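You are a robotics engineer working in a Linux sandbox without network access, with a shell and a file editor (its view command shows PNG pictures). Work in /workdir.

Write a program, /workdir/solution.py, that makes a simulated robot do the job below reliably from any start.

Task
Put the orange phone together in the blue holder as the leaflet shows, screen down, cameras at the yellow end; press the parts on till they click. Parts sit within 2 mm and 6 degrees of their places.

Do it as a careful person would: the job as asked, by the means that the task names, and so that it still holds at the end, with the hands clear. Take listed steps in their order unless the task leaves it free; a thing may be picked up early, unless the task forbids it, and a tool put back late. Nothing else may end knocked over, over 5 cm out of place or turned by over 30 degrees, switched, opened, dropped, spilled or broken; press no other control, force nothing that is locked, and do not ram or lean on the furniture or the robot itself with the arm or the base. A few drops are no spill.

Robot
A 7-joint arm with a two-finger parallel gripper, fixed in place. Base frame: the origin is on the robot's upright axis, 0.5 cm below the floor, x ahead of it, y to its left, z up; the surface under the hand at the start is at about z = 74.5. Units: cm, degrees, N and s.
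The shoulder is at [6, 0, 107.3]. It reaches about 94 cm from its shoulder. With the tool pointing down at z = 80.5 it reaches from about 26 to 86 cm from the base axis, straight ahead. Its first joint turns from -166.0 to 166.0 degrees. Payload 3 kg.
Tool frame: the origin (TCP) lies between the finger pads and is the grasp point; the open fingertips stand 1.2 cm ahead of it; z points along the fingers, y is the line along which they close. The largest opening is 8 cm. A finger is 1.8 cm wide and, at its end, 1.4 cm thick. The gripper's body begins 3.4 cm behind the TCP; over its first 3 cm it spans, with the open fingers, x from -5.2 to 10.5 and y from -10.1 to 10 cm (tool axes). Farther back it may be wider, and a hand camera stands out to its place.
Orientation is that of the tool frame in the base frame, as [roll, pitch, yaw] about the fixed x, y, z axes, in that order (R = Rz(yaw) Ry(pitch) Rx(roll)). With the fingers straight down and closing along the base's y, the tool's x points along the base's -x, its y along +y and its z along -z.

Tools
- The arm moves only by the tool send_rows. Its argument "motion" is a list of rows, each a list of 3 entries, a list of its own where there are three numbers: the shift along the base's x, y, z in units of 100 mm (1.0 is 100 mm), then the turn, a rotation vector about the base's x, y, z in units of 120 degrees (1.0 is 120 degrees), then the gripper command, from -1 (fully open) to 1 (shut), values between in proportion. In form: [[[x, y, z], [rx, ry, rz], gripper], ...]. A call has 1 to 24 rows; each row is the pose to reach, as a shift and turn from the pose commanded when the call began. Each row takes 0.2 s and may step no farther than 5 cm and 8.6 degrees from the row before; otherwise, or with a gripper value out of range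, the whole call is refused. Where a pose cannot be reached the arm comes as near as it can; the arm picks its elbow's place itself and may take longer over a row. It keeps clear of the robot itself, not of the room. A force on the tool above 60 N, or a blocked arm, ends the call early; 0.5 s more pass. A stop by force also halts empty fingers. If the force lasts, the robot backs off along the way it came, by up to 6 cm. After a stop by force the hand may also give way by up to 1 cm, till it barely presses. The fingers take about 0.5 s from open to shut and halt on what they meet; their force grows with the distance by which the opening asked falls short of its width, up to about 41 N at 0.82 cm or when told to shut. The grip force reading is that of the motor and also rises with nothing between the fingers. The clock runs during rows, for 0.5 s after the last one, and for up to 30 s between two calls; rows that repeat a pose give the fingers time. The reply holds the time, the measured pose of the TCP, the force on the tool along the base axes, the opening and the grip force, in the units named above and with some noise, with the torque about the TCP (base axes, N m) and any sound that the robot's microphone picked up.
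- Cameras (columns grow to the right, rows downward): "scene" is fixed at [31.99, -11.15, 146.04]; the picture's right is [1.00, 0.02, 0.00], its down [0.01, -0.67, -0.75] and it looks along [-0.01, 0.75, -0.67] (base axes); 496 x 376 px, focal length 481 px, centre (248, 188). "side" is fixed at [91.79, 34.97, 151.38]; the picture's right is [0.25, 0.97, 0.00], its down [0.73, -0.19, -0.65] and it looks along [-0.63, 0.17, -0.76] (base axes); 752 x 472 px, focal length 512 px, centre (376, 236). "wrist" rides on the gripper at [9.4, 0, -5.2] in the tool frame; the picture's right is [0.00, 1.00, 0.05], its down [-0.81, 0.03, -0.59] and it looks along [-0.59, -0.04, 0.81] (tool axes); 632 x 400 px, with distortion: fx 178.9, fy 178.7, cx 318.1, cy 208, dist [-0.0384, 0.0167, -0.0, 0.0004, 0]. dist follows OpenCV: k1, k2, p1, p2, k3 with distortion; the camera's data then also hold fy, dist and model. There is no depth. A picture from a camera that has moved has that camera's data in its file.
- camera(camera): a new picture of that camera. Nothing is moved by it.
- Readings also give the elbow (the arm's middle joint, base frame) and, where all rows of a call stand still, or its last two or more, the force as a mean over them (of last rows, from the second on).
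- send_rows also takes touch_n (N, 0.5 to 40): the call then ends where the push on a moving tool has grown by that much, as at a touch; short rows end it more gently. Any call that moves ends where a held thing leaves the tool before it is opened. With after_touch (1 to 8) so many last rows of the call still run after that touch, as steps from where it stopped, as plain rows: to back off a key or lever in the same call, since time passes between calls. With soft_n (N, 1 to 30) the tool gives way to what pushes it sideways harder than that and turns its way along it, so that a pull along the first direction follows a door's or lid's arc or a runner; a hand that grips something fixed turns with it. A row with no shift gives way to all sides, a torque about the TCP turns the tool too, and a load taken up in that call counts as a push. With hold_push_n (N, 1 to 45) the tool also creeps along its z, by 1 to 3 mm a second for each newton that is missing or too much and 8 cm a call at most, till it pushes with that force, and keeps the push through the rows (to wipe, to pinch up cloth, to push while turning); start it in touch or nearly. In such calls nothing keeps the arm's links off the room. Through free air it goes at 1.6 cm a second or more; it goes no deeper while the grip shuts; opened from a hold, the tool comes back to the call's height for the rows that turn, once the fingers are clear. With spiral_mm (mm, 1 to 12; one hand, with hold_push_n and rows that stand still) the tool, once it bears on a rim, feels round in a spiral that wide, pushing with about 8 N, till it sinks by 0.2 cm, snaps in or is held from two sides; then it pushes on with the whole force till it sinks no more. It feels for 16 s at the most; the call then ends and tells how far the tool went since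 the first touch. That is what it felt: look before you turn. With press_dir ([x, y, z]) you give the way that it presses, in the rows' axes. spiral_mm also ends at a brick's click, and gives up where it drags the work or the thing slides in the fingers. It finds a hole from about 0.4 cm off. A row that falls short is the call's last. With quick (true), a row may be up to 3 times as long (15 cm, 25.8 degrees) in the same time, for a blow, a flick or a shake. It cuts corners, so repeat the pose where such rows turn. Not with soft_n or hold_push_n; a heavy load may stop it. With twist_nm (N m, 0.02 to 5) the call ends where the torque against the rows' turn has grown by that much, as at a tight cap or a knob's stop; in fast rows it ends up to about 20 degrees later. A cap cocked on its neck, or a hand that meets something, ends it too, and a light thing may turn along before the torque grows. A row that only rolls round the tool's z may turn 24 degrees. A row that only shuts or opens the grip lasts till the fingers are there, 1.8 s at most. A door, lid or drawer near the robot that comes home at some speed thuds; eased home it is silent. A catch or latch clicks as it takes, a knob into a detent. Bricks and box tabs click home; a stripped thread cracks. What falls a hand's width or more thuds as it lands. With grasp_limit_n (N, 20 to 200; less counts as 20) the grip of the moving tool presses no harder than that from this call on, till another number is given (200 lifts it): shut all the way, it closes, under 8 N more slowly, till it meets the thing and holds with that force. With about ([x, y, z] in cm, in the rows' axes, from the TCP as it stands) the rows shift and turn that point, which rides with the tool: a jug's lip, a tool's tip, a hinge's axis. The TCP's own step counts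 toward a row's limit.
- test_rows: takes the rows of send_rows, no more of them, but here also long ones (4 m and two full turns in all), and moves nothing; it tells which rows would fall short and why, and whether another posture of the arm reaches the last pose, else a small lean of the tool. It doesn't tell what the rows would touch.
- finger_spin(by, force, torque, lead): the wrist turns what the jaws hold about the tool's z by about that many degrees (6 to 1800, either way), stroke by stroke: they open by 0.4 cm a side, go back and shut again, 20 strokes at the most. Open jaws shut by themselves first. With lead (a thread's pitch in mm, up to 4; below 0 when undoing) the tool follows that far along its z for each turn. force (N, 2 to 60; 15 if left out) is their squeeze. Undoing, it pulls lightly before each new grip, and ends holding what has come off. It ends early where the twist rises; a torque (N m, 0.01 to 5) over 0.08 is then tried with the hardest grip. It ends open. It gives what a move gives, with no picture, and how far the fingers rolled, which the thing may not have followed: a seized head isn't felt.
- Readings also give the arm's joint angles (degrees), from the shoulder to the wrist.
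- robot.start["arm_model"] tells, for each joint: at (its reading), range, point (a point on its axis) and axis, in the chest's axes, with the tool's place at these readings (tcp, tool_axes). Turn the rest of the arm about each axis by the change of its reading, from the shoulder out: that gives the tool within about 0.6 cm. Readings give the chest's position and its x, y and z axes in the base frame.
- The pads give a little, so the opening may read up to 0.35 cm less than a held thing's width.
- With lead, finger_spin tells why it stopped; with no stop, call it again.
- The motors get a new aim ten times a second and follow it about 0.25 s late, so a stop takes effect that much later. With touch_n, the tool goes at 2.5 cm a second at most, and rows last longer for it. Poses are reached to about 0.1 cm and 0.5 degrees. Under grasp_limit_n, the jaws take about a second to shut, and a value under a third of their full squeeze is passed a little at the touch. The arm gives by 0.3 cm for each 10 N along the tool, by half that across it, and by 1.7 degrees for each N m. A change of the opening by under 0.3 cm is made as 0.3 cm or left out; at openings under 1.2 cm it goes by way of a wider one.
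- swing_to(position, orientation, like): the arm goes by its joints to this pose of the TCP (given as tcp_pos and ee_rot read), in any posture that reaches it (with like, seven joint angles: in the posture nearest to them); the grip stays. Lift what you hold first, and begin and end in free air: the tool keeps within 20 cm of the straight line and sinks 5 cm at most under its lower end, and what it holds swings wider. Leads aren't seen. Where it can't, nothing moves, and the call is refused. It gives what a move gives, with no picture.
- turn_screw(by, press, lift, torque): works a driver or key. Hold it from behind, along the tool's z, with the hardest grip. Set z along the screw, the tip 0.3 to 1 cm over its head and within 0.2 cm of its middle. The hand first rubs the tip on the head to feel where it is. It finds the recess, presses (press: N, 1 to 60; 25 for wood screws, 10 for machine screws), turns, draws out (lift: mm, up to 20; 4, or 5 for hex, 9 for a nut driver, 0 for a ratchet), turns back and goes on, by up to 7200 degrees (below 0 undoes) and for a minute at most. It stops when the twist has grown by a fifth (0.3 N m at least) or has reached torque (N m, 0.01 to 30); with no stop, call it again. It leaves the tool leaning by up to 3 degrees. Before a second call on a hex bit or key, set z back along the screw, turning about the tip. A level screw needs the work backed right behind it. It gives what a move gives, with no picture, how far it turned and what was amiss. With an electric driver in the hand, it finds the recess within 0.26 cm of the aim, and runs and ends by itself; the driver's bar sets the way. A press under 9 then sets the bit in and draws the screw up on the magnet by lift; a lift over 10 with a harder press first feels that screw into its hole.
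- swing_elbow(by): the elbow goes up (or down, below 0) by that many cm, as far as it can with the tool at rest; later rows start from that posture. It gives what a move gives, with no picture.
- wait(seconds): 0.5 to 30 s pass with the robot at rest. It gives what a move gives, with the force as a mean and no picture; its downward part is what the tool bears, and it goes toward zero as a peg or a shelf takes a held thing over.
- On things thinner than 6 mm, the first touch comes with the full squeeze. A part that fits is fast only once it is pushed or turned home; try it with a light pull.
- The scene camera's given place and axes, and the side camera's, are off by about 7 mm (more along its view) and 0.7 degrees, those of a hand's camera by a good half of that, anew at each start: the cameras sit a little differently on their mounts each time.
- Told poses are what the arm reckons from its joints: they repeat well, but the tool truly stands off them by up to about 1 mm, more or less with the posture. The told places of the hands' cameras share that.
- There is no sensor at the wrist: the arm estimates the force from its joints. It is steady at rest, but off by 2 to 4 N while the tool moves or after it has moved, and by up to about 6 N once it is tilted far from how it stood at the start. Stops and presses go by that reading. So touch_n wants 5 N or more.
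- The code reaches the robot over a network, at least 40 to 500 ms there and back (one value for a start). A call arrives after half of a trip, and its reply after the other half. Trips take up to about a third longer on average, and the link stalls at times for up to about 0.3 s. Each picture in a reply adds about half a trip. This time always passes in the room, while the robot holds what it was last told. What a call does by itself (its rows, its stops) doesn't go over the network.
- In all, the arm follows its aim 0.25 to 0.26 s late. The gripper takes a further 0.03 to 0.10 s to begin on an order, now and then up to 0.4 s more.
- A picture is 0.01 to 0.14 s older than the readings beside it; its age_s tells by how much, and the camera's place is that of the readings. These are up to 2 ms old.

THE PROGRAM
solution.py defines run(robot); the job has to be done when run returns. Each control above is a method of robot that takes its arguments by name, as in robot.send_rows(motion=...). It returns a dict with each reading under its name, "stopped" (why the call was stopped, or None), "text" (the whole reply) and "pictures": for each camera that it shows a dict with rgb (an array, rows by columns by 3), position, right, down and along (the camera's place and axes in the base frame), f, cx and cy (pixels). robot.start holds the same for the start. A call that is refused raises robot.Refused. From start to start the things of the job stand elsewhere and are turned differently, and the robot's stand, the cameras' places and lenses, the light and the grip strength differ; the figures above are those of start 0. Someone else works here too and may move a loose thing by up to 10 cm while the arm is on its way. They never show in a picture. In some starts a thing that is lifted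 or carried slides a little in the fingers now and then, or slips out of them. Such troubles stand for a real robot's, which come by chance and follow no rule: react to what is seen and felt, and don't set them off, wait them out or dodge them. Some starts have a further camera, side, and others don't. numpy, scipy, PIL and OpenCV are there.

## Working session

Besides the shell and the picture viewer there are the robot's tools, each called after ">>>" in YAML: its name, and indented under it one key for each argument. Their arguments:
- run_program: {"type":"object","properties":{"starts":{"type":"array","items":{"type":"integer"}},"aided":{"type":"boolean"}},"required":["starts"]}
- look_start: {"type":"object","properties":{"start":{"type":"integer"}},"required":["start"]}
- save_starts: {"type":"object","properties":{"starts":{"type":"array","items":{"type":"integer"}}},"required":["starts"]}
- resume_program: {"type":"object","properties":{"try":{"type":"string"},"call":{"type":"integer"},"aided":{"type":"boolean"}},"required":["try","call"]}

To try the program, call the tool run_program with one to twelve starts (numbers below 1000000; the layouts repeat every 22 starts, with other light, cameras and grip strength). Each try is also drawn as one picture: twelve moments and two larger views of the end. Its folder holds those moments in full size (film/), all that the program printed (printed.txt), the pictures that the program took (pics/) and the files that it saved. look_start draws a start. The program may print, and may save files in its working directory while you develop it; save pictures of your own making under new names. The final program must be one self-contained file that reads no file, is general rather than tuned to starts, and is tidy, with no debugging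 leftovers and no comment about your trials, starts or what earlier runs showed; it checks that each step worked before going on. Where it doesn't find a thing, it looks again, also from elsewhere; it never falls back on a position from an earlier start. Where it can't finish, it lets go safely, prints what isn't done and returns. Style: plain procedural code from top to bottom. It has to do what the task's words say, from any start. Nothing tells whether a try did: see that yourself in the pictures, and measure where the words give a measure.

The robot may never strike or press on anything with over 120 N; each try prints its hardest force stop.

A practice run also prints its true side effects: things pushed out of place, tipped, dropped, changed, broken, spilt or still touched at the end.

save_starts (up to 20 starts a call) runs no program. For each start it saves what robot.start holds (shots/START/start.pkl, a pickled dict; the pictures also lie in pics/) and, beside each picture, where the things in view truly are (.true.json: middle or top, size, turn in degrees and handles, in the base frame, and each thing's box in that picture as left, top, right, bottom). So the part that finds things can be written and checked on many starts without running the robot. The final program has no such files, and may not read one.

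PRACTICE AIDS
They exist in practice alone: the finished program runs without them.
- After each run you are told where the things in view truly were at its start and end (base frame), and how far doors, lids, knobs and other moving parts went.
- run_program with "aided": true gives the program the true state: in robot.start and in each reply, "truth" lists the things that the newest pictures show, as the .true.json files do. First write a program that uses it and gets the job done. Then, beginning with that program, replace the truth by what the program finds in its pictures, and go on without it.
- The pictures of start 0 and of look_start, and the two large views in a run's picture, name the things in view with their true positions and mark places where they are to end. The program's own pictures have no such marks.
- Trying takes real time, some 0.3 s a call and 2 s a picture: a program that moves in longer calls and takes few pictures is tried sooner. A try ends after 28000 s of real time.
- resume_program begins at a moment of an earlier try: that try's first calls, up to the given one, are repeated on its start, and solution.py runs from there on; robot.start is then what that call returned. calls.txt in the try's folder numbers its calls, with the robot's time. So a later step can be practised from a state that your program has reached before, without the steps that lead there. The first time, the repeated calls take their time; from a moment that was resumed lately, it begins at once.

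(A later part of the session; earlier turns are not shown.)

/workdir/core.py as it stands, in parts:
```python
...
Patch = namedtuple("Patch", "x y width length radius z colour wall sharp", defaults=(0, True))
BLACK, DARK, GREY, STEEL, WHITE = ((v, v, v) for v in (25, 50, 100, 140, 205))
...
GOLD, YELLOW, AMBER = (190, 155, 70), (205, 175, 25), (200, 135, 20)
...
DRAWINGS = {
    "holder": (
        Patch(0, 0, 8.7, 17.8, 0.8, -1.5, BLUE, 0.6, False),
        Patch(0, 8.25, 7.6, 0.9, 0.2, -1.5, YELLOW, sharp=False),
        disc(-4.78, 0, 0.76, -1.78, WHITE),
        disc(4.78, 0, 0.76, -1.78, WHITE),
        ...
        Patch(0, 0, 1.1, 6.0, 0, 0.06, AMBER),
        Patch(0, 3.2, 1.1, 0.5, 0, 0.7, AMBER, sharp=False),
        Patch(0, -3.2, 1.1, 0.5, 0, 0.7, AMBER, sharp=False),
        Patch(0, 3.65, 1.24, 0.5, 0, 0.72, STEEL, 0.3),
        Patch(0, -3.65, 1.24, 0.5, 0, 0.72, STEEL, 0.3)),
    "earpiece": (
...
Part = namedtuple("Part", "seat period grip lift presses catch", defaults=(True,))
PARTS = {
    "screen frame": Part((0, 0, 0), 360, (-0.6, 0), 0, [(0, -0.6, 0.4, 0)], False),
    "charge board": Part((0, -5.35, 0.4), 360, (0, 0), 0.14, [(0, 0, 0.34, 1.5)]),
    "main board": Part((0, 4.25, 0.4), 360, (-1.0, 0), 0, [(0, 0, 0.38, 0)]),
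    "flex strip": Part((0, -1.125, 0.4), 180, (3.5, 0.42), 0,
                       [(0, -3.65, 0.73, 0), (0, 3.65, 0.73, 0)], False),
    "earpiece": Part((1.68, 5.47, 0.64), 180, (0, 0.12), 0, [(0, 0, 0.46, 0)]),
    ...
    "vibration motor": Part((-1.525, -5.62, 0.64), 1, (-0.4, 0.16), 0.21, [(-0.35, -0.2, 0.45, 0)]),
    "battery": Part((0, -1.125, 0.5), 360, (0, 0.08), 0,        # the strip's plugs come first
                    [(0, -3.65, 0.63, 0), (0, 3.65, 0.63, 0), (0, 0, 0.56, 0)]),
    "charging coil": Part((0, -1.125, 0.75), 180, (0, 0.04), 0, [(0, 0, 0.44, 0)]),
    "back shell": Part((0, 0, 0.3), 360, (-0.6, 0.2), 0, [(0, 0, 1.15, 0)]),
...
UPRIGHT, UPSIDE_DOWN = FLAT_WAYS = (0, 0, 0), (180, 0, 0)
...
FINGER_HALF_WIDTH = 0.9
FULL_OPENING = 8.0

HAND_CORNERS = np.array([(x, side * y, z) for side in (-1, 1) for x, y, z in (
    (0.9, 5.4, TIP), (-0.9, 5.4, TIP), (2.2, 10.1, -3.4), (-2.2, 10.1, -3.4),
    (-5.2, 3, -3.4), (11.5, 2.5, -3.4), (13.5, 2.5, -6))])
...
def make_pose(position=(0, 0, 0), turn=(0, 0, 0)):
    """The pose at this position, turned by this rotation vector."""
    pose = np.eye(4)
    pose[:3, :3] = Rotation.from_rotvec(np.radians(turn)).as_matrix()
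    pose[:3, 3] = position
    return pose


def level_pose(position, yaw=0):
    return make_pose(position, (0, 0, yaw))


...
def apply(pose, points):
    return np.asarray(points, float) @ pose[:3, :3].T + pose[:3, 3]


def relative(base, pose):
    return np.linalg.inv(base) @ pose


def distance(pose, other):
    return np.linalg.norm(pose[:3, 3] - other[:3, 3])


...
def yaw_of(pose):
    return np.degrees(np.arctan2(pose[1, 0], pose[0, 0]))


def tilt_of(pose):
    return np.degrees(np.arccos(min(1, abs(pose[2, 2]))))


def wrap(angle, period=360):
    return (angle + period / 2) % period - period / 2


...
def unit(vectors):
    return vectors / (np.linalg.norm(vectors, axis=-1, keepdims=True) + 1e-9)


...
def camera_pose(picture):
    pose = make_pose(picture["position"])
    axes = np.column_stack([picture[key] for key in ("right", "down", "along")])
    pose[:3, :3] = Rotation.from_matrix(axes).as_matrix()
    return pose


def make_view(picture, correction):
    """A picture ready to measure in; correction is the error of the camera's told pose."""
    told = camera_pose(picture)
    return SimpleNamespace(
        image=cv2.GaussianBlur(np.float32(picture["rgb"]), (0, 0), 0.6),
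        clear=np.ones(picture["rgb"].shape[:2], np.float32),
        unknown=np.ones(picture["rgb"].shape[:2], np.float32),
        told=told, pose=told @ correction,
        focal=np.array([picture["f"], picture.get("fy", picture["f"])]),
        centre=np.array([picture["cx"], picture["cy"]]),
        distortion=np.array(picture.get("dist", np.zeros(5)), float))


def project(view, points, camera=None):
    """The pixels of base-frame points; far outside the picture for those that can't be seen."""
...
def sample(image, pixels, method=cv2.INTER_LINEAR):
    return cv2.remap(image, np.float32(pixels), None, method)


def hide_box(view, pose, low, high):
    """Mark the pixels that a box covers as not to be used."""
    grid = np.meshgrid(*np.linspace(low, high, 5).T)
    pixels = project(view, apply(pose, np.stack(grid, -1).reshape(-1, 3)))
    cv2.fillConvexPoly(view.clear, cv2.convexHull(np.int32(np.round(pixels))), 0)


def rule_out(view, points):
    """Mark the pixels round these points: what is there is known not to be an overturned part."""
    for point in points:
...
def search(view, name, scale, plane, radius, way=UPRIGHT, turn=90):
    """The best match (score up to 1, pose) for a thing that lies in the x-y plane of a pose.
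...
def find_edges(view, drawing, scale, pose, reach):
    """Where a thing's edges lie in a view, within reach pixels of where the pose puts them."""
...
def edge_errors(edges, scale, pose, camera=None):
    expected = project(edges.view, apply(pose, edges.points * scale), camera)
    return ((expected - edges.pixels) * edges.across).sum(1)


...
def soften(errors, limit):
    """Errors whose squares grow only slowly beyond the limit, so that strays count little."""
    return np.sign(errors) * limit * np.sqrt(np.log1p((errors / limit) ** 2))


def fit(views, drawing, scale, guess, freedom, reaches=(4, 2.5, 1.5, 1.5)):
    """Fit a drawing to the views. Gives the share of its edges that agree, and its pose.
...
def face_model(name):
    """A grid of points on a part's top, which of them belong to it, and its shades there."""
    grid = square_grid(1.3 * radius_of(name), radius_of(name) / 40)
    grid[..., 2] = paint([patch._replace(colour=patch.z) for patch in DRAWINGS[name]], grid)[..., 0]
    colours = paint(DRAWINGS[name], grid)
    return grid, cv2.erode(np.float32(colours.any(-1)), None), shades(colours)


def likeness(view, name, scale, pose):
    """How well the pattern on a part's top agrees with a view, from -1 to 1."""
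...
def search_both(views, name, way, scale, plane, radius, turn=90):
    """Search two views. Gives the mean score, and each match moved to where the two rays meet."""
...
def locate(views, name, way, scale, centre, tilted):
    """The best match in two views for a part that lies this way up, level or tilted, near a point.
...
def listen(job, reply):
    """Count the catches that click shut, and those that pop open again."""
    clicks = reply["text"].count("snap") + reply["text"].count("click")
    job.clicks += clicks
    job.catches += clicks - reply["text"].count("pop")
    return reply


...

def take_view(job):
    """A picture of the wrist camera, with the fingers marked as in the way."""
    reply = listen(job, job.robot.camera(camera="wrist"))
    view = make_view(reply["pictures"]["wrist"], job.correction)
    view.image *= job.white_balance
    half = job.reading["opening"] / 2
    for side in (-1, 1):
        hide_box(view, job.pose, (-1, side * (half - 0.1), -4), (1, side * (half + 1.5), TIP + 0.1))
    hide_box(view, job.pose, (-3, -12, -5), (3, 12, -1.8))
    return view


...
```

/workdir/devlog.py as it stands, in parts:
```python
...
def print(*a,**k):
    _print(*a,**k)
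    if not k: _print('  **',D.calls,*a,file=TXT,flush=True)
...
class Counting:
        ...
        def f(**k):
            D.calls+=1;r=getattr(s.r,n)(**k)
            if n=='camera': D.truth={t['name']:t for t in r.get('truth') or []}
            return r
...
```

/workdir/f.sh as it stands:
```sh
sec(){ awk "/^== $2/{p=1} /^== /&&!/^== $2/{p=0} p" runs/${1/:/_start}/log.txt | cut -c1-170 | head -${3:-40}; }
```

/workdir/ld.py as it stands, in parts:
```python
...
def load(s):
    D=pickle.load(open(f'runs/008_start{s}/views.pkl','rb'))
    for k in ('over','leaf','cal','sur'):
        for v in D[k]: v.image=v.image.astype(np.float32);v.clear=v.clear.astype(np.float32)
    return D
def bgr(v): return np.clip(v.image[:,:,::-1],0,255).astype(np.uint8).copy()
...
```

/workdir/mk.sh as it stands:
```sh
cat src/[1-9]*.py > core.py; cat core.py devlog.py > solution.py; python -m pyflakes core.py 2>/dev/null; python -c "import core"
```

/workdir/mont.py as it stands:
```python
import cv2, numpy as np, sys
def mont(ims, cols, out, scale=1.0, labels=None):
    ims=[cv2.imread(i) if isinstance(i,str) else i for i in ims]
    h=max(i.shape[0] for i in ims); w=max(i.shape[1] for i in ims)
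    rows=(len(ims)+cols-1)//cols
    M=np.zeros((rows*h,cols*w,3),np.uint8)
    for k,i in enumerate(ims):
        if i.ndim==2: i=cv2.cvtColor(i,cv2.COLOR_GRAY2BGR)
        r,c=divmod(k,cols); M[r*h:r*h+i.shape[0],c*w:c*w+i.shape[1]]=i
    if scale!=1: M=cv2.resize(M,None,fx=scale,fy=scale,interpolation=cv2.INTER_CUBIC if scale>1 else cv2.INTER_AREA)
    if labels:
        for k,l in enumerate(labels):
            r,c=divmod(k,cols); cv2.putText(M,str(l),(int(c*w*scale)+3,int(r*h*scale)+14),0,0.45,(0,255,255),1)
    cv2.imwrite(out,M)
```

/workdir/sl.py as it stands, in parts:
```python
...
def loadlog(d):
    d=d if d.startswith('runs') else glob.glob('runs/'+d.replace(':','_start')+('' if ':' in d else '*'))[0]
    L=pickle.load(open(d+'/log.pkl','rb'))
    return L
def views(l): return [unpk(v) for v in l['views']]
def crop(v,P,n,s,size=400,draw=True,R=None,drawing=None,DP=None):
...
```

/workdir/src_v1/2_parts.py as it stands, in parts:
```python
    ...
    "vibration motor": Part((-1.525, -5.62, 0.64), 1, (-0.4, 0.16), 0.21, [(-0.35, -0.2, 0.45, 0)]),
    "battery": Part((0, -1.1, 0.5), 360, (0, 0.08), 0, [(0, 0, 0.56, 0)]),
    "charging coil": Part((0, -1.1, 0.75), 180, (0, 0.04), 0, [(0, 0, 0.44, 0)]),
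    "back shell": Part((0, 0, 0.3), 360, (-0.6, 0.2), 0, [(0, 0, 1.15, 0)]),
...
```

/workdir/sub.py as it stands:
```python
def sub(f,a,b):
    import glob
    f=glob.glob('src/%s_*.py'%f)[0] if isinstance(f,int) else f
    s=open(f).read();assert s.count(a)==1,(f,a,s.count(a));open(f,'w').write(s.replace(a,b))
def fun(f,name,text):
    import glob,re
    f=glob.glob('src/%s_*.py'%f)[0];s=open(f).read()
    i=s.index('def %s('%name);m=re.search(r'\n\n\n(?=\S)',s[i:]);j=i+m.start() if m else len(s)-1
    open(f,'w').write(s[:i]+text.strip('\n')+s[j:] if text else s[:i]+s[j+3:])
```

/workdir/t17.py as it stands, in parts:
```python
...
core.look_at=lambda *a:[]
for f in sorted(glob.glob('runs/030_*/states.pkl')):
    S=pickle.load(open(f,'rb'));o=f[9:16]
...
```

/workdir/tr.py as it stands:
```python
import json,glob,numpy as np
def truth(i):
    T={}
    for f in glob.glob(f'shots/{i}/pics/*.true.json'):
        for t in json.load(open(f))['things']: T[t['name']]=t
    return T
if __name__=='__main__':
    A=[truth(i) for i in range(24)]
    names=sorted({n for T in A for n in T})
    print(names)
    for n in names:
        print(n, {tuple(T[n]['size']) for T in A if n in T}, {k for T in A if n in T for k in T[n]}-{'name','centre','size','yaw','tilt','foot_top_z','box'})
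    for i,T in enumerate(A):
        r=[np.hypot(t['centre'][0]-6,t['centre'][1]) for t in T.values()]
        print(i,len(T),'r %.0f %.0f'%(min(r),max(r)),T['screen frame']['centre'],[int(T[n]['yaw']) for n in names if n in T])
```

View /workdir/v/a.png

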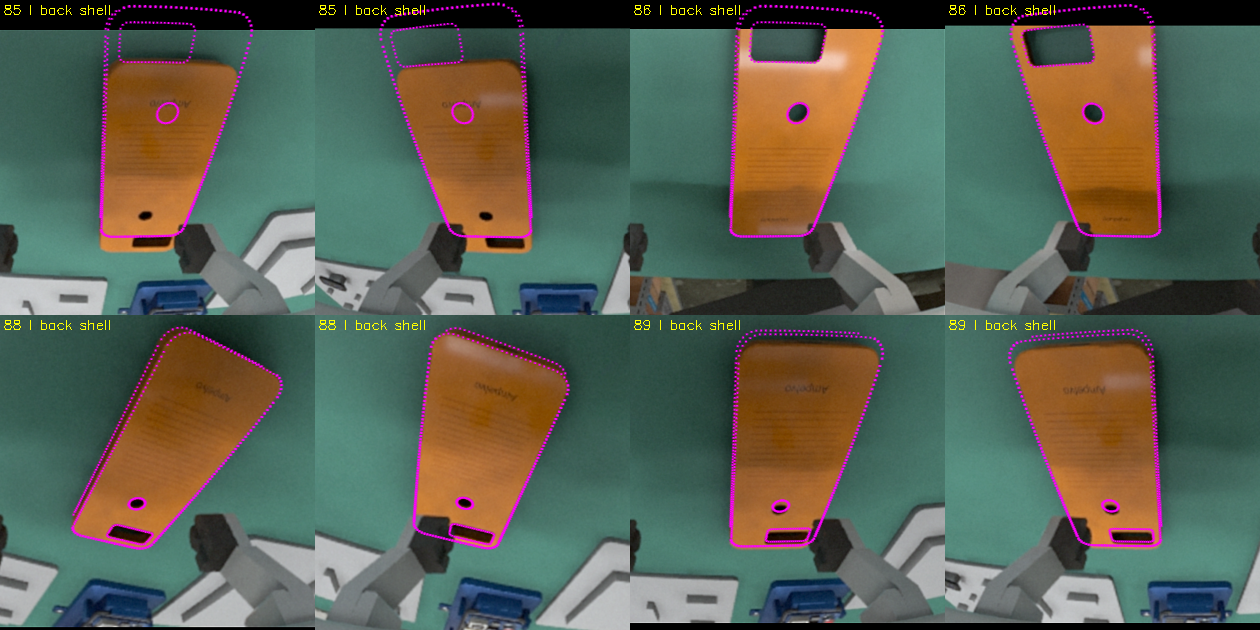

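```bash
cd /workdir && cat ld.py; cat > t34.py <<'EOF'
from sl import *
L=loadlog('051:1021');n='back shell';ims=[]
for i in (85,88,89):
    l=L[i];V=views(l);s,c=l['args'];print(i,'centre',c.round(2),s)
    for v in V:
        sc,p=search(v,n,s,level_pose(c),2.5);print('  search %.2f'%sc,p[:3,3].round(2),round(yaw_of(p),1),'cam',v.pose[:3,3].round(1))
        ims.append(np.uint8(bgr(v)*(0.5+0.5*v.clear[...,None])))
    sc,G=search_both(V,n,UPRIGHT,s,level_pose(c),2.5);print('  both',[(g[:3,3].round(2),round(yaw_of(g))) for g in G])
    T=level_pose((20.55,48.1,73.49),-37.6)
    sh,p=fit(V,DRAWINGS[n],s,T,(0.3,0.3,0.3,1,1,6));print('  true fit %.2f'%sh,p[:3,3].round(2),round(yaw_of(p),1),[round(likeness(v,n,s,p),2) for v in V])
mont(ims,2,'v/a.png',1,['']*6)
EOF
python t34.py
```

```text
import pickle,numpy as np,cv2
from core import *
from mont import mont
from tr import truth
def load(s):
    D=pickle.load(open(f'runs/008_start{s}/views.pkl','rb'))
    for k in ('over','leaf','cal','sur'):
        for v in D[k]: v.image=v.image.astype(np.float32);v.clear=v.clear.astype(np.float32)
    return D
def bgr(v): return np.clip(v.image[:,:,::-1],0,255).astype(np.uint8).copy()
def ortho(v,P,w,h,res,z=0):
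    a=(np.arange(int(w/res))+.5)*res-w/2;b=-((np.arange(int(h/res))+.5)*res-h/2)
    G=np.stack(list(np.meshgrid(a,b))+[np.full((len(b),len(a)),z)],-1)
    return np.clip(sample(v.image,project(v,apply(P,G)),cv2.INTER_CUBIC)[:,:,::-1],0,255).astype(np.uint8).copy()
TN={'screen frame':'screen frame','charge board':'blue charge board','main board':'green main board','flex strip':'orange flex strip','earpiece':'black earpiece','memory module':'silver memory module','heat spreader':'copper heat spreader','small camera':'small gold camera','large camera':'large black camera','loudspeaker':'white loudspeaker','vibration motor':'round vibration motor','battery':'yellow-edged battery','charging coil':'charging coil','back shell':'orange back shell','fingerprint reader':'round fingerprint reader','lens cover':'lens cover'}
S8=(2,6,10,12,15,19,20,21)
85 centre [20.58 48.15 73.45] 1.0690030177146694
  search 0.64 [19.88 46.97 73.45] 140.0 cam [18.3 38.7 85.3]
  search 0.54 [18.7  46.26 73.45] 150.0 cam [12.1 43.7 85.2]
  both [(array([19.88, 46.97, 73.45]), 140), (array([18.7 , 46.26, 73.45]), 150)]
  true fit 0.50 [20.55 48.14 73.45] -37.4 [np.float32(0.29), np.float32(0.35)]
88 centre [20.25 47.48 74.29] 1.0690030177146694
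  search 0.67 [19.78 46.07 74.29] 145.0 cam [21.5 38.  86. ]
  search 0.61 [18.84 46.07 74.29] 140.0 cam [13.9 40.2 86. ]
  both [(array([19.57, 47.06, 73.01]), 145), (array([19.57, 47.06, 73.01]), 140)]
  true fit 0.67 [20.54 48.15 73.39] -37.6 [np.float32(0.4), np.float32(0.25)]
89 centre [20.54 48.15 73.49] 1.0690030177146694
  search 0.63 [19.83 46.74 73.49] 140.0 cam [18.4 38.7 85.2]
  search 0.54 [18.89 46.51 73.49] 150.0 cam [11.9 43.6 85.2]
  both [(array([19.91, 47.19, 72.9 ]), 140), (array([19.91, 47.19, 72.9 ]), 150)]
  true fit 0.55 [20.55 48.15 73.42] -37.4 [np.float32(0.35), np.float32(0.33)]
```

View /workdir/v/a.png

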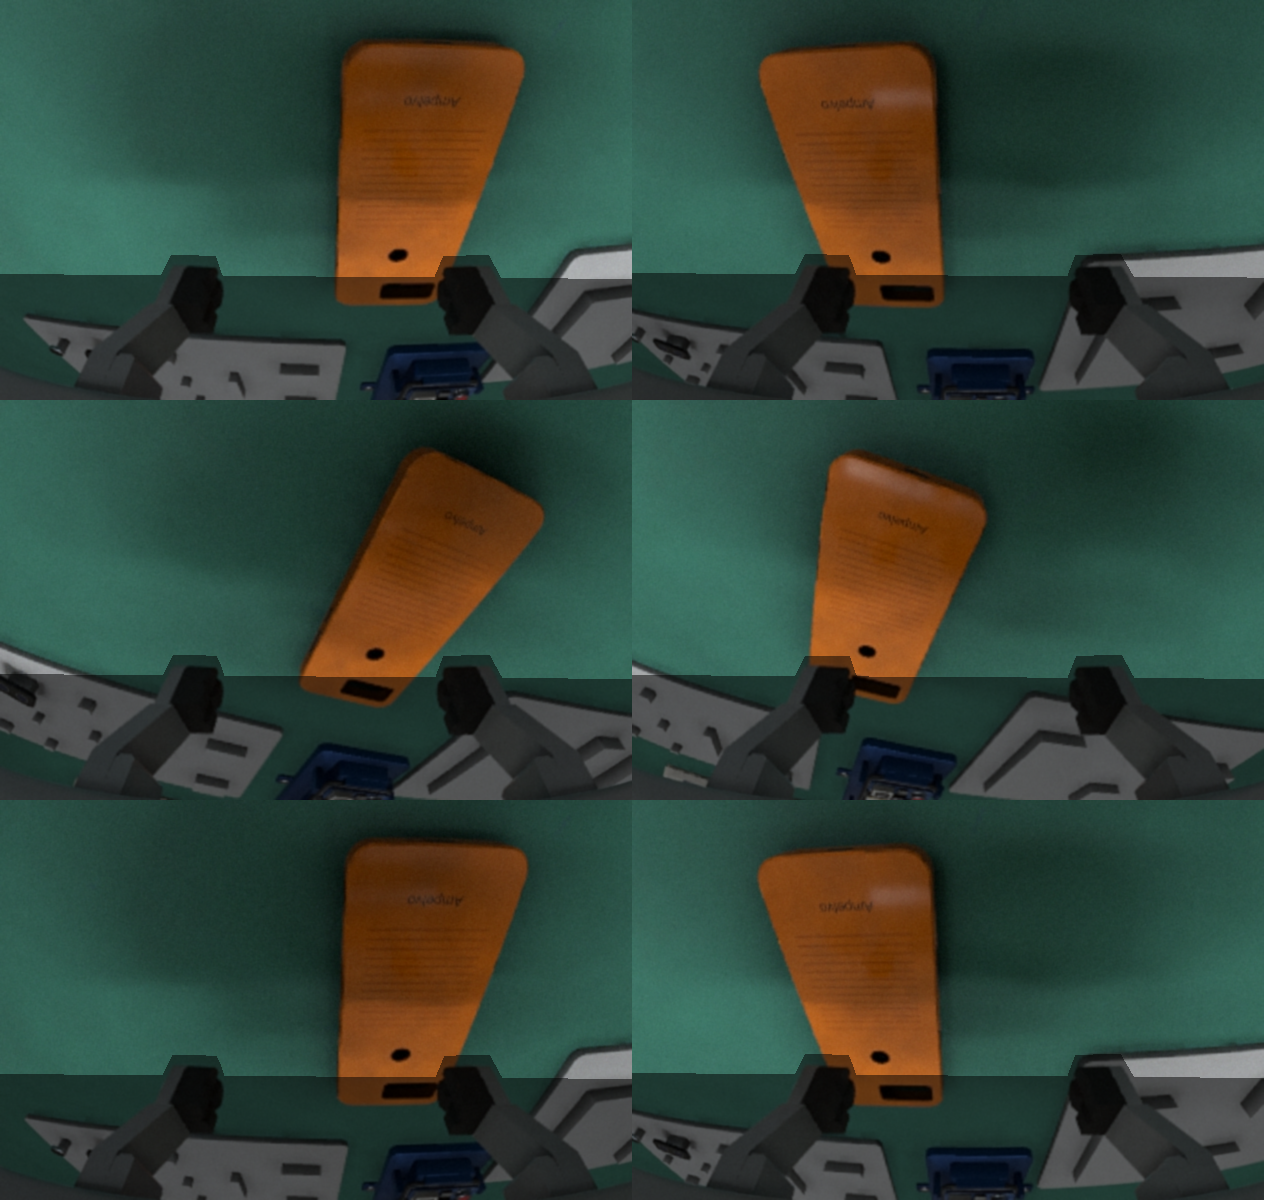

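```bash
cd /workdir && for d in runs/040_* runs/051_*; do echo -n "$d "; grep -B1 -m1 "^== battery" $d/log.txt | head -1 | sed 's/.*miss//' ; echo; done | grep -v '^$'; cat > t31.py <<'EOF'
from sl import *
L=loadlog(sys.argv[1]);last=None
for i,l in enumerate(L):
    t=l['truth'].get('orange flex strip');f=l['truth'].get('screen frame')
    if t and f and 'flex strip' in l['mounted']:
        m=(np.subtract(t['centre'],f['centre'])@l['phone'][:3,:3]-l['scale']*np.array(PARTS['flex strip'].seat))[:2]*10
        o=(round(wrap(t['yaw']-f['yaw'],180)),t['tilt'])
        if o!=last: print(i,l['tag'],l['call'],m.round(1),o)
        last=o
EOF
for s in 1035 1039 1014 1016 1021; do echo $s; python t31.py 051:$s; done
```

```text
runs/040_start66  0.3 -0.5 -0.5 0.3 
runs/040_start67  -0.2 0.4 -0.5 0.2 
runs/040_start69  0.3 -0.7 -0.3 -0.0 
runs/040_start71  -0.0 0.8 -0.9 -0.5 
runs/040_start74 
runs/040_start75  -0.0 0.6 -0.6 -0.4 
runs/040_start77  -0.5 0.2 -1.3 0.1 
runs/040_start79  0.2 -0.1 -1.2 0.4 
runs/040_start81  -0.1 -0.6 -0.6 -0.5 
runs/051_start1003  0.2 -0.7 -0.4 0.3  T[41.3, 62.1] -49/0 z[76.3, 77.0]
runs/051_start1010  0.1 -1.2 -0.7 0.0  T[25.3, 65.9] -36/0 z[76.6, 77.4]
runs/051_start1014  0.2 0.4 -0.8 0.2  T[68.8, 28.4] 104/0 z[77.0, 77.8]
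runs/051_start1016  0.0 2.3 -0.9 0.0  T[66.1, 11.7] -91/0 z[76.5, 77.2]
runs/051_start1021  0.1 0.6 -1.2 0.3  T[29.9, 69.7] -38/0 z[76.2, 77.0]
runs/051_start1034  0.1 1.2 -0.2 -0.3  T[35.5, 65.1] -37/0 z[77.2, 78.0]
runs/051_start1035  1.3 1.0 -0.8 2.3  T[64.3, 21.6] 94/1 z[75.8, 76.7]
runs/051_start1039  0.2 0.8 -1.1 -0.2  T[66.5, 0.6] -101/0 z[75.6, 76.3]
runs/051_start74  0.0 -0.1 -0.7 -0.0  T[38.6, 57.6] -47/0 z[77.1, 77.8]
1035
41 p earpiece 295 [-0.2  0.4] (0, 0)
61 p loudspeaker 507 [0.7 0.4] (3, 1)
74 l battery 676 [1.8 0.4] (2, 2)
91 p battery 913 [0.8 0.4] (1, 3)
92 p charging coil 947 [-0.2  0.4] (0, 0)
1039
41 p earpiece 293 [ 0.1 -0.3] (0, 0)
60 p small camera 479 [ 0.  -0.3] (1, 0)
64 p loudspeaker 519 [-0.2  0.7] (0, 0)
82 p fingerprint reader 730 [ 0.1 -0.3] (1, 0)
89 p lens cover 800 [ 0.1 -0.3] (0, 0)
1014
38 p earpiece 249 [-0.9 -0.3] (0, 4)
41 p earpiece 273 [ 0.  -0.5] (0, 0)
45 p memory module 316 [ 0.  -0.5] (-1, 0)
46 p heat spreader 332 [ 0.  -0.5] (0, 0)
1016
38 p earpiece 274 [-0.9  0.6] (0, 0)
54 p small camera 460 [ 0.1 -0.4] (1, 0)
61 p loudspeaker 524 [-0.9  0.6] (0, 0)
1021
44 p earpiece 337 [-0.1 -0.8] (-1, 0)
47 p earpiece 363 [0.  0.6] (0, 0)
```

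```bash
cd /workdir && . ./f.sh; sec 051:1035 "small camera" 30; python - <<'EOF'
from sl import *
ims=[];lab=[]
for r in ('051:1021','051:1016','051:1010','051:1035'):
    L=loadlog(r);I=[i for i,l in enumerate(L) if l['tag']=='l flex strip' and np.linalg.norm(l['pose'][:3,3]-l['phone'][:3,3])<3]
    i=I[0] if r!='051:1016' else I[-1];l=L[i]
    for v in views(l): ims.append(crop(v,l['pose'],'flex strip',l['scale'],630,R=4.0)[:,160:475]);lab.append('%s %d'%(r,i))
mont(ims,4,'v/a.png',1,lab)
EOF
```

```text
== small camera call 466 t 759.7
  phone 57 0.3 -0.2 -0.14 share 0.61
  loc 58  U1.34/0.86 D0.60/0.50 x0.49/0.32 y0.49/0.32 (49.75 49.88 74.79) 9.9 tilt 0   T[49.7, 49.9] 99/0 z[74.8, 75.4]
  take 479 off 0.4 0.7 0.6 open 1.01/1.12 lean 0 wrist -39
  hand 59  | 0.52 y0.1 r-0.0 | 0.76 y-0.0 r0.1 (70.89 22.12 77.61) -88.6  T[70.8, 22.1] 92/1 z[77.6, 78.2]
  letgo 484 -0.1 -0.2 5.3 [1.5, -0.7, 0.0]
   gf [(1.03, 16.6), (1.13, 0.1), (1.53, 0.1), (1.53, 0.0)]
  phone 60 0.1 0.3 -0.02 share 0.60
  seat small camera: 1.18/0.78 0.2 0.3 1.1 -1.6 T -0.3 0.6 -1.0 0
  touch 495 1.3 lean 0
    ! 500 ['heard: snap'] (70.81 21.67 77.86) -178.7
  push 502  8/1:1.0 17/1:0.8 26/1:0.4 32/0:-0.0 38/-1:-0.8 44/-2:-0.4 -1/1:0.4
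```

View /workdir/v/a.png

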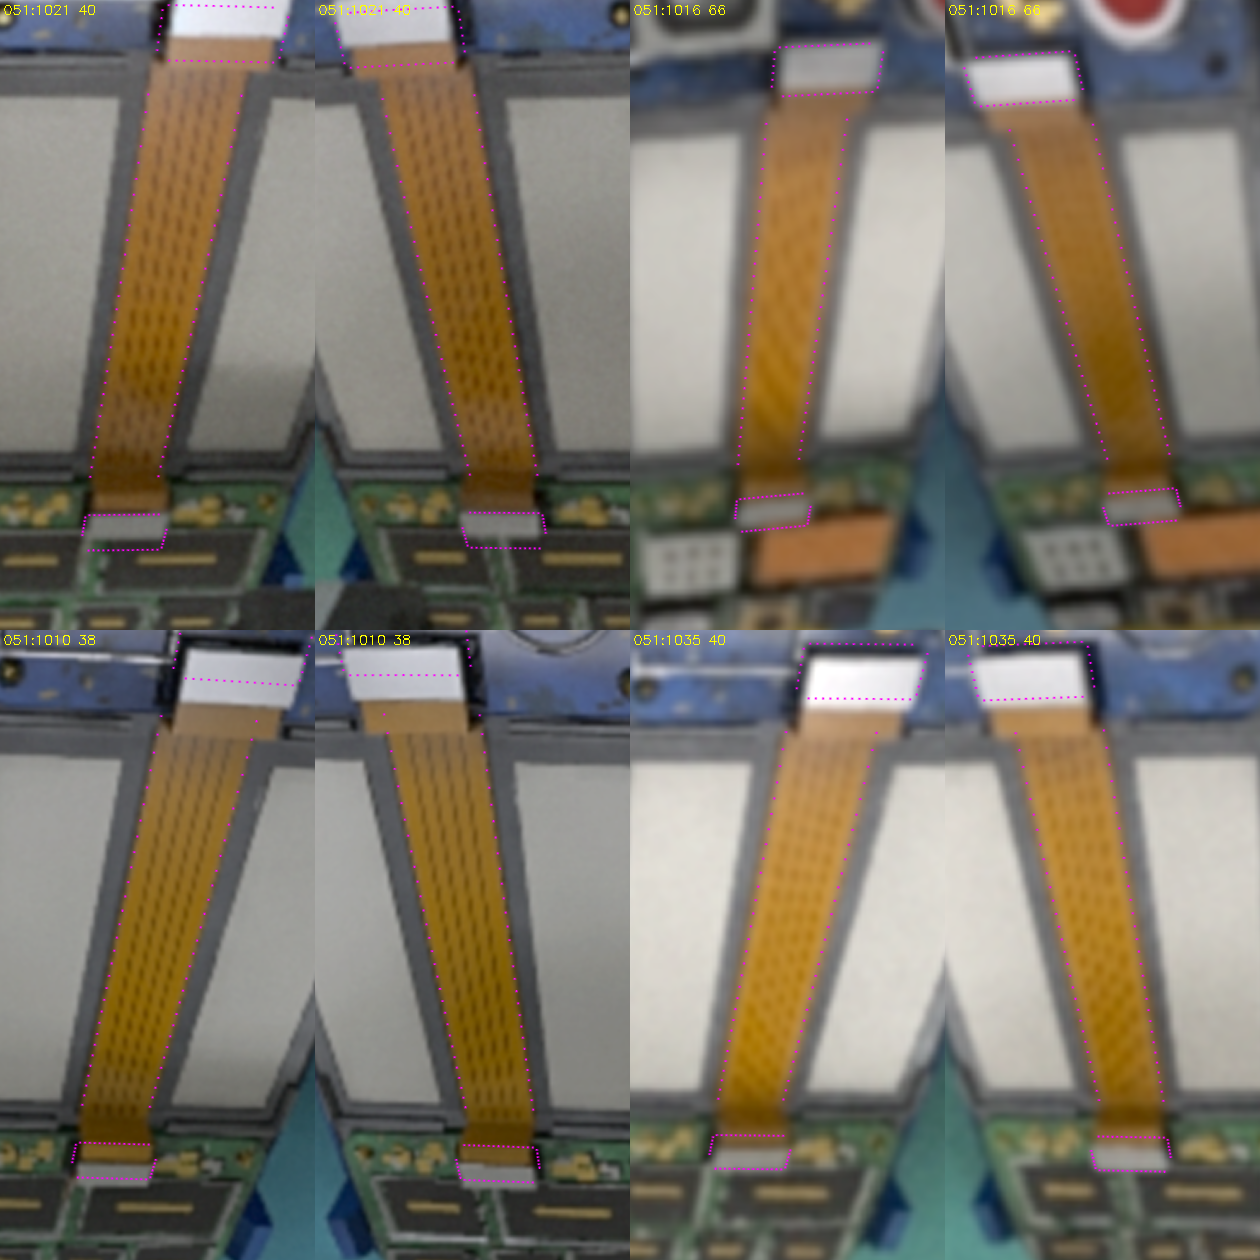

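```bash
cd /workdir && cat > t35.py <<'EOF'
from sl import *
import core
S=[]
for d in sorted(glob.glob('runs/051_*')+glob.glob('runs/040_*')+glob.glob('runs/030_*')):
    L=pickle.load(open(d+'/log.pkl','rb'))
    for i,l in enumerate(L):
        if l['tag']=='l flex strip' and l['views']: l['id']='%s:%d'%(d[5:].replace('_start',':'),i);S.append(l)
pickle.dump(S,open('flex.pkl','wb'));print(len(S))
EOF
python t35.py; cat > t36.py <<'EOF'
from sl import *
S=pickle.load(open('flex.pkl','rb'))
S=[l for l in S if l['views'][0].focal[0]>260 and np.linalg.norm(l['pose'][:3,3]-l['phone'][:3,3])<3]
def dr(p):
    yi,yo,w,z,sw=p
    return (Patch(0,0,sw,6.0,0,0.06,AMBER),*[Patch(0,k*(yi-0.04+yo)/2,w,yo-yi+0.04,0,z,STEEL) for k in(-1,1)],*[Patch(0,k*(yi+2.95)/2,sw,yi-2.95,0,z,AMBER) for k in (-1,1)])
p=np.array([3.35,3.85,1.1,0.7,1.1])
P=[l['phone']@make_pose(l['scale']*np.array((0,-1.125,0.4))) for l in S]
for it,reach in enumerate((4,3,2,1.5,1.5)):
    d=dr(p);F=[]
    for k,l in enumerate(S):
        sh,P[k]=fit(views(l),d,l['scale'],P[k],(0.3,0.3,0.3,1,1,6),(reach,))
        F.append([find_edges(v,d,l['scale'],P[k],reach) for v in views(l)])
    def res(x):
        q=x[:5];o=[]
        for k,(l,f) in enumerate(zip(S,F)):
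            for e in f:
                pts=e.points.copy();ay=np.abs(pts[:,1]);ax=np.abs(pts[:,0]);top=pts[:,2]>0.3
                pts[:,1]+=np.sign(pts[:,1])*(q[0]*(abs(ay-p[0])<1e-4)+q[1]*(abs(ay-p[1])<1e-4))
                pts[:,0]+=np.sign(pts[:,0])*(q[2]/2*(abs(ax-p[2]/2)<1e-4)*(ay>p[0])+q[4]/2*(abs(ax-p[4]/2)<1e-4)*(ay<p[0]))
                pts[:,2]+=q[3]*top
                o.append(soften(edge_errors(SimpleNamespace(**dict(vars(e),points=pts)),l['scale'],P[k]@make_pose(x[5+3*k:8+3*k])),reach/4)*e.weight)
        return np.concatenate(o)
    x=least_squares(res,np.zeros(5+3*len(S))).x;p=p+x[:5];P=[a@make_pose(x[5+3*k:8+3*k]) for k,a in enumerate(P)];print(p.round(3),round(sh,2))
for l,a in zip(S,P): print(l['id'],(relative(l['phone'],a)[:3,3]/l['scale']).round(2))
EOF
python t36.py
```

```text
Traceback (most recent call last):
  File "/workdir/t35.py", line 5, in <module>
    L=pickle.load(open(d+'/log.pkl','rb'))
                  ~~~~^^^^^^^^^^^^^^^^^^^
FileNotFoundError: [Errno 2] No such file or directory: 'runs/030_start29/log.pkl'
Traceback (most recent call last):
  File "/workdir/t36.py", line 2, in <module>
    S=pickle.load(open('flex.pkl','rb'))
                  ~~~~^^^^^^^^^^^^^^^^^
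FileNotFoundError: [Errno 2] No such file or directory: 'flex.pkl'
```

```bash
cd /workdir && sed -i "s#+glob.glob('runs/030_\*')#+glob.glob('runs/035_*')#" t35.py && python t35.py && python t36.py
```

```text
81
[3.353 3.838 1.202 0.715 1.106] 0.75
[3.355 3.84  1.202 0.72  1.106] 0.84
[3.359 3.842 1.201 0.721 1.104] 0.83
[3.36  3.844 1.202 0.721 1.104] 0.84
[3.362 3.845 1.201 0.721 1.104] 0.84
051:1003:37 [ 0.08 -1.06  0.35]
051:1003:66 [ 0.02 -1.11  0.35]
051:1010:38 [-0.02 -1.06  0.31]
051:1010:66 [ 0.01 -1.17  0.34]
051:1021:40 [ 0.   -1.07  0.29]
051:1021:42 [ 0.04 -1.11  0.33]
051:1021:43 [ 0.02 -1.07  0.37]
051:1021:72 [ 0.01 -1.07  0.3 ]
051:74:39 [-0.   -1.09  0.29]
051:74:71 [ 0.01 -1.07  0.33]
```

```bash
cd /workdir && python - <<'EOF'
from sub import *
sub(1,'''        Patch(0, 3.2, 1.1, 0.5, 0, 0.7, AMBER, sharp=False),
        Patch(0, -3.2, 1.1, 0.5, 0, 0.7, AMBER, sharp=False),
        Patch(0, 3.65, 1.24, 0.5, 0, 0.72, STEEL, 0.3),
        Patch(0, -3.65, 1.24, 0.5, 0, 0.72, STEEL, 0.3)),''','''        *[Patch(0, y, 1.2, 0.53, 0, 0.72, STEEL, 0.3) for y in (-3.58, 3.58)],
        *[Patch(0, y, 1.1, 0.42, 0, 0.72, AMBER) for y in (-3.15, 3.15)]),''')
sub(2,'Part((0, -1.125, 0.4)','Part((0, -1.1, 0.4)');sub(2,'Part((0, -1.125, 0.5)','Part((0, -1.1, 0.5)');sub(2,'Part((0, -1.125, 0.75)','Part((0, -1.1, 0.75)')
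sub(2,'[(0, -3.65, 0.73, 0), (0, 3.65, 0.73, 0)]','[(0, -3.6, 0.7, 0), (0, 3.6, 0.7, 0)]')
EOF
sh mk.sh; cat > t37.py <<'EOF'
from sl import *
S=pickle.load(open('flex.pkl','rb'));A=[];B=[]
for l in S:
    s,c=l['args'];m,cf,P=locate(views(l),'flex strip',UPRIGHT,s,c,False)
    seat=l['phone']@make_pose(s*np.array((0,-1.1,0.4)))
    if distance(P,seat)<1.5:
        r=[np.append(10*relative(seat,Q)[:3,3],wrap(yaw_of(relative(seat,Q)),180)) for Q in (l['pose'],P)];A.append([*r[0],*r[1],cf])
        if abs(r[1][0])+0.68*abs(r[1][3])>1 or abs(r[1][1])>1: print(l['id'],r[0].round(1),r[1].round(1),'%.2f'%cf)
    else:
        t=l['truth'].get('orange flex strip')
        if t and t['tilt']<2: B.append([*(10*(Q[:3,3]-t['centre'])[:2]@unit(Q[:2,3]-sum(v.pose[:2,3] for v in l['views'])/2) for Q in (l['pose'],P)),cf])
        elif cf<0.7: print(l['id'],'%.2f'%cf,tilt_of(l['pose']))
    l['views']=None
np.set_printoptions(precision=2,suppress=True)
print(np.median(A,0),np.std(A,0),np.min(A,0)[-1]);print(np.mean(B,0),np.std(B,0),np.min(B,0))
EOF
python t37.py
```

```text
040:81:37 [ 1.  -1.2  0.   0.5] [ 1.  -0.4 -0.1  0.5] 0.78
051:1014:37 [-1.4  0.4 -0.5  0.4] [-1.5  0.2 -0.3  0.4] 0.80
051:1016:66 [ 0.   2.  -0.9  0. ] [ 0.   1.3 -1.   0.1] 0.83
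051:1021:43 [ 0.2  0.1 -0.3 -0.2] [ 0.2  3.7 -0.2 -0.2] 0.63
051:1035:69 [ 1.3  0.8 -0.8  2.3] [ 1.3  0.4 -0.5  2.3] 0.82
051:1035:77 [ 1.6  0.4 -0.6  1.9] [ 1.6  0.1 -0.3  1.9] 0.82
051:1035:78 [ 1.1  0.8 -0.9  2. ] [ 1.2  0.5 -0.7  2. ] 0.87
051:1035:86 [ 1.1  0.4 -0.6  1.5] [ 1.1  0.  -0.3  1.4] 0.85
051:1035:87 [ 1.1  0.3 -0.5  1.9] [ 1.1 -0.  -0.3  1.7] 0.84
051:1039:37 [-1.8  1.5 -0.7  1.7] [-1.8  1.3 -0.6  1.7] 0.83
051:1039:39 [-1.3  0.7 -0.6  1.7] [-1.3  0.5 -0.5  1.7] 0.83
[ 0.06  0.31 -0.69  0.01  0.07  0.12 -0.68  0.07  0.8 ] [0.61 0.97 0.41 0.68 0.62 0.64 0.34 0.67 0.04] 0.6335308522712894
[1.07 0.51 0.8 ] [1.12 0.44 0.03] [-1.11 -0.08  0.77]
```

```bash
cd /workdir && python - <<'EOF'
from sub import *
fun(4,'hide_box','''
def hide_box(view, pose, low, high):
    """Mark the pixels that a box covers as not to be used; in pieces, as the lens bends its edges."""
    size = np.subtract(high, low) / (6, 6, 1)
    for x, y in product(range(6), repeat=2):
        corners = low + size * list(product((x, x + 1), (y, y + 1), (0, 1)))
        pixels = np.int32(np.round(project(view, apply(pose, corners))))
        cv2.fillConvexPoly(view.clear, cv2.convexHull(pixels), 0)
''')
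fun(5,'take_view','''
def hide_hand(view, pose, opening):
    """Mark the fingertips, the links that carry them and the hand's body as in the way."""
    for side, (inner, outer, front) in product((-1, 1), FINGER_STEPS):
        hide_box(view, pose, (-1, side * (opening / 2 + inner), -4),
                 (1, side * (opening / 2 + outer), front))
    hide_box(view, pose, (-3, -12, -5), (3, 12, -3.2))


def take_view(job):
    """A picture of the wrist camera; shrunk if its lens is long, so that pixels count alike."""
    picture = listen(job, job.robot.camera(camera="wrist"))["pictures"]["wrist"]
    view = make_view(picture, job.correction, min(1, LONGEST_FOCUS / picture["f"]))
    view.image *= job.white_balance
    hide_hand(view, job.pose, job.reading["opening"])
    return view
''')
fun(4,'make_view','''
def make_view(picture, correction, zoom=1):
    """A picture ready to measure in; correction is the error of the camera's told pose."""
    told = camera_pose(picture)
    image = cv2.resize(np.float32(picture["rgb"]), None, None, zoom, zoom, cv2.INTER_AREA)
    return SimpleNamespace(
        image=cv2.GaussianBlur(image, (0, 0), 0.6),
        clear=np.ones(image.shape[:2], np.float32),
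        unknown=np.ones(image.shape[:2], np.float32),
        told=told, pose=told @ correction,
        focal=zoom * np.array([picture["f"], picture.get("fy", picture["f"])]),
        centre=zoom * np.add([picture["cx"], picture["cy"]], 0.5) - 0.5,
        distortion=np.array(picture.get("dist", np.zeros(5)), float))
''')
sub(2,'''FULL_OPENING = 8.0
''','''FULL_OPENING = 8.0
FINGER_STEPS = ((-0.1, 1.5, 1.3), (0, 2.5, -0.4), (0, 5, -1.4))    # from y, to y, as far as z
LONGEST_FOCUS = 210         # in pixels
''')
EOF
sh mk.sh; cat > t38.py <<'EOF'
from sl import *
def redo(l,shrink=True):
    V=views(l);C=relative(l['tool'],V[-1].told)
    for v in V:
        z=min(1,LONGEST_FOCUS/v.focal[0]) if shrink else 1
        if z<1:
            v.image=cv2.GaussianBlur(cv2.resize(v.image,None,None,z,z,cv2.INTER_AREA),(0,0),0.6*np.sqrt(1-z*z)+.01);v.focal=v.focal*z;v.centre=z*(v.centre+.5)-.5
        v.clear=np.ones(v.image.shape[:2],np.float32);v.unknown=v.clear.copy();hide_hand(v,v.told@np.linalg.inv(C),8)
    return V
if __name__=='__main__':
    ims=[]
    for s in (1021,1016,1034,1039):
        l=[l for l in loadlog('051:%d'%s) if l['tag']=='l back shell'][-1];v=redo(l,False)[0]
        im=np.float32(255*(bgr(v)/255)**.6);im[...,2]+=60*(1-v.clear);ims.append(np.uint8(im.clip(0,255)))
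    mont(ims,2,'v/a.png',1,['']*4)
EOF
python t38.py
```

```text
(no output)
```

View /workdir/v/a.png

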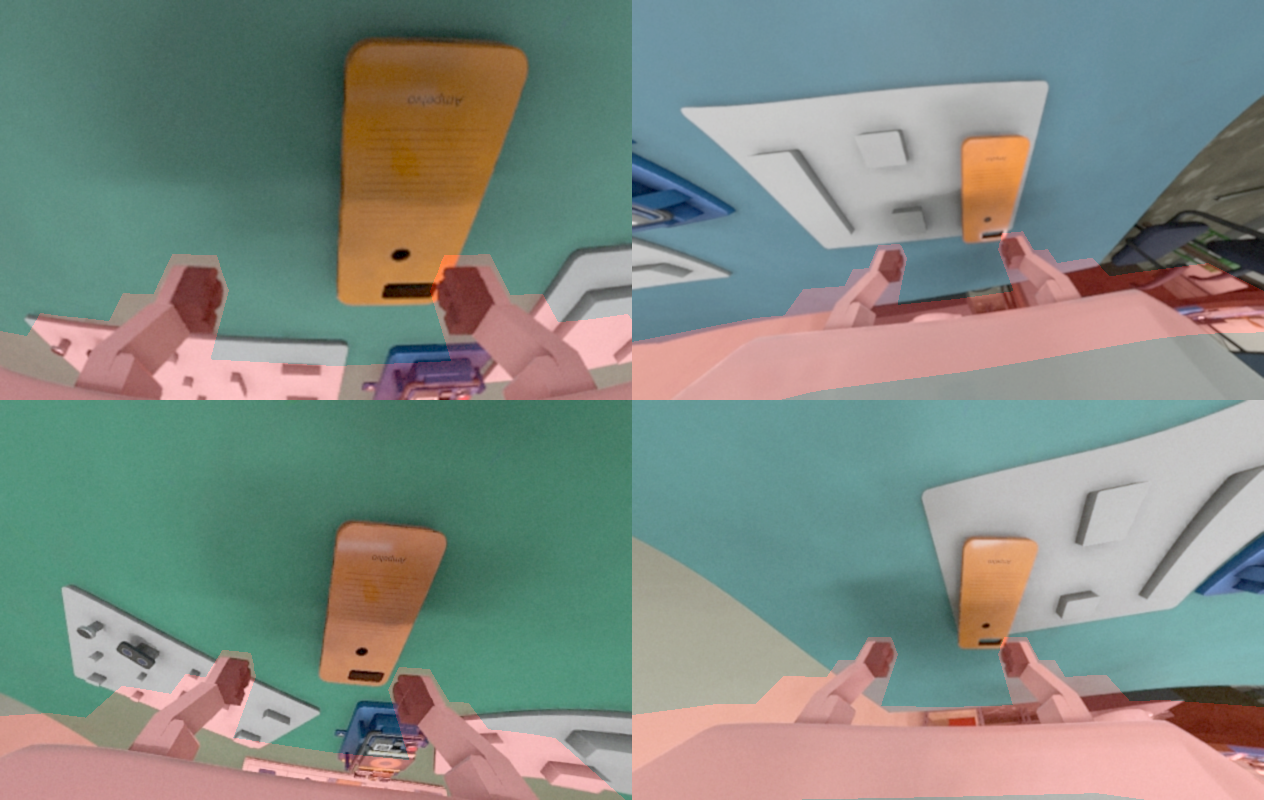

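```bash
cd /workdir && python - <<'EOF'
from sub import *
sub(5,'(-3, -12, -5), (3, 12, -3.2)','(-3, -12, -9), (3, 12, -3.2)')
EOF
sh mk.sh; cat > t39.py <<'EOF'
from t38 import *
import collections
R=collections.defaultdict(list)
for s in sys.argv[1:]:
    for i,l in enumerate(loadlog(s)):
        if l['tag'][0]!='l' or not l['views']: continue
        n=l['name'];t=l['truth'].get(TN[n])
        if not t or t['tilt']>3: continue
        sc,c=l['args']
        if np.linalg.norm(c[:2]-t['centre'][:2])>2.4: continue
        old=locate(views(l),n,UPRIGHT,sc,c,False);V=redo(l);new=locate(V,n,UPRIGHT,sc,c,False)
        g,inside,_=face_model(n);vis=min((sample(v.clear,project(v,apply(new[2],g*sc)))*inside).sum()/inside.sum() for v in V)
        e=[10*np.linalg.norm(r[2][:2,3]-t['centre'][:2]) for r in (old,new)]
        R[n].append([old[1],new[1],*e,vis]);l['views']=None
        if e[1]>2.2 or new[1]<0.68: print(s,i,n,np.round(R[n][-1],2))
for n,r in R.items(): r=np.array(r);print(n.ljust(18),len(r),'conf',r[:,:2].min(0).round(2),r[:,:2].mean(0).round(2),'err',np.median(r[:,2:4],0).round(1),'vis',r[:,4].min().round(2))
EOF
time python t39.py 051:74 051:1003 051:1010 051:1021
```

```text
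051:1010 22 screen frame [0.77 0.84 4.97 5.01 0.97]
051:1010 24 screen frame [0.8  0.85 4.03 4.03 0.99]
screen frame       8 conf [0.48 0.82] [0.74 0.85] err [2.1 0.9] vis 0.97
charge board       4 conf [0.72 0.77] [0.76 0.8 ] err [0.5 0.5] vis 1.0
main board         5 conf [0.71 0.75] [0.75 0.78] err [0.6 0.6] vis 1.0
flex strip         15 conf [0.63 0.75] [0.76 0.8 ] err [0.9 0.8] vis 0.91
earpiece           4 conf [0.85 0.92] [0.89 0.93] err [0.7 0.8] vis 1.0
memory module      4 conf [0.72 0.7 ] [0.78 0.78] err [0.4 0.4] vis 1.0
heat spreader      4 conf [0.81 0.78] [0.84 0.86] err [0.9 1.1] vis 0.36
large camera       4 conf [0.72 0.77] [0.75 0.81] err [0.7 0.7] vis 1.0
small camera       4 conf [0.75 0.82] [0.79 0.84] err [0.4 0.4] vis 1.0
loudspeaker        4 conf [0.82 0.87] [0.85 0.89] err [0.7 0.7] vis 1.0
vibration motor    5 conf [0.94 0.79] [0.97 0.91] err [0.7 0.8] vis 1.0
battery            5 conf [0.69 0.75] [0.77 0.8 ] err [1.6 1.6] vis 1.0
charging coil      4 conf [0.8  0.85] [0.83 0.87] err [0.4 0.3] vis 1.0
back shell         11 conf [0.49 0.71] [0.69 0.79] err [0.7 0.7] vis 0.9
fingerprint reader 3 conf [0.95 0.95] [0.95 0.96] err [0.4 0.4] vis 1.0
lens cover         6 conf [0.71 0.77] [0.77 0.83] err [0.4 0.4] vis 1.0
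real	1m10.926s
user	1m10.337s
sys	0m0.465s
```

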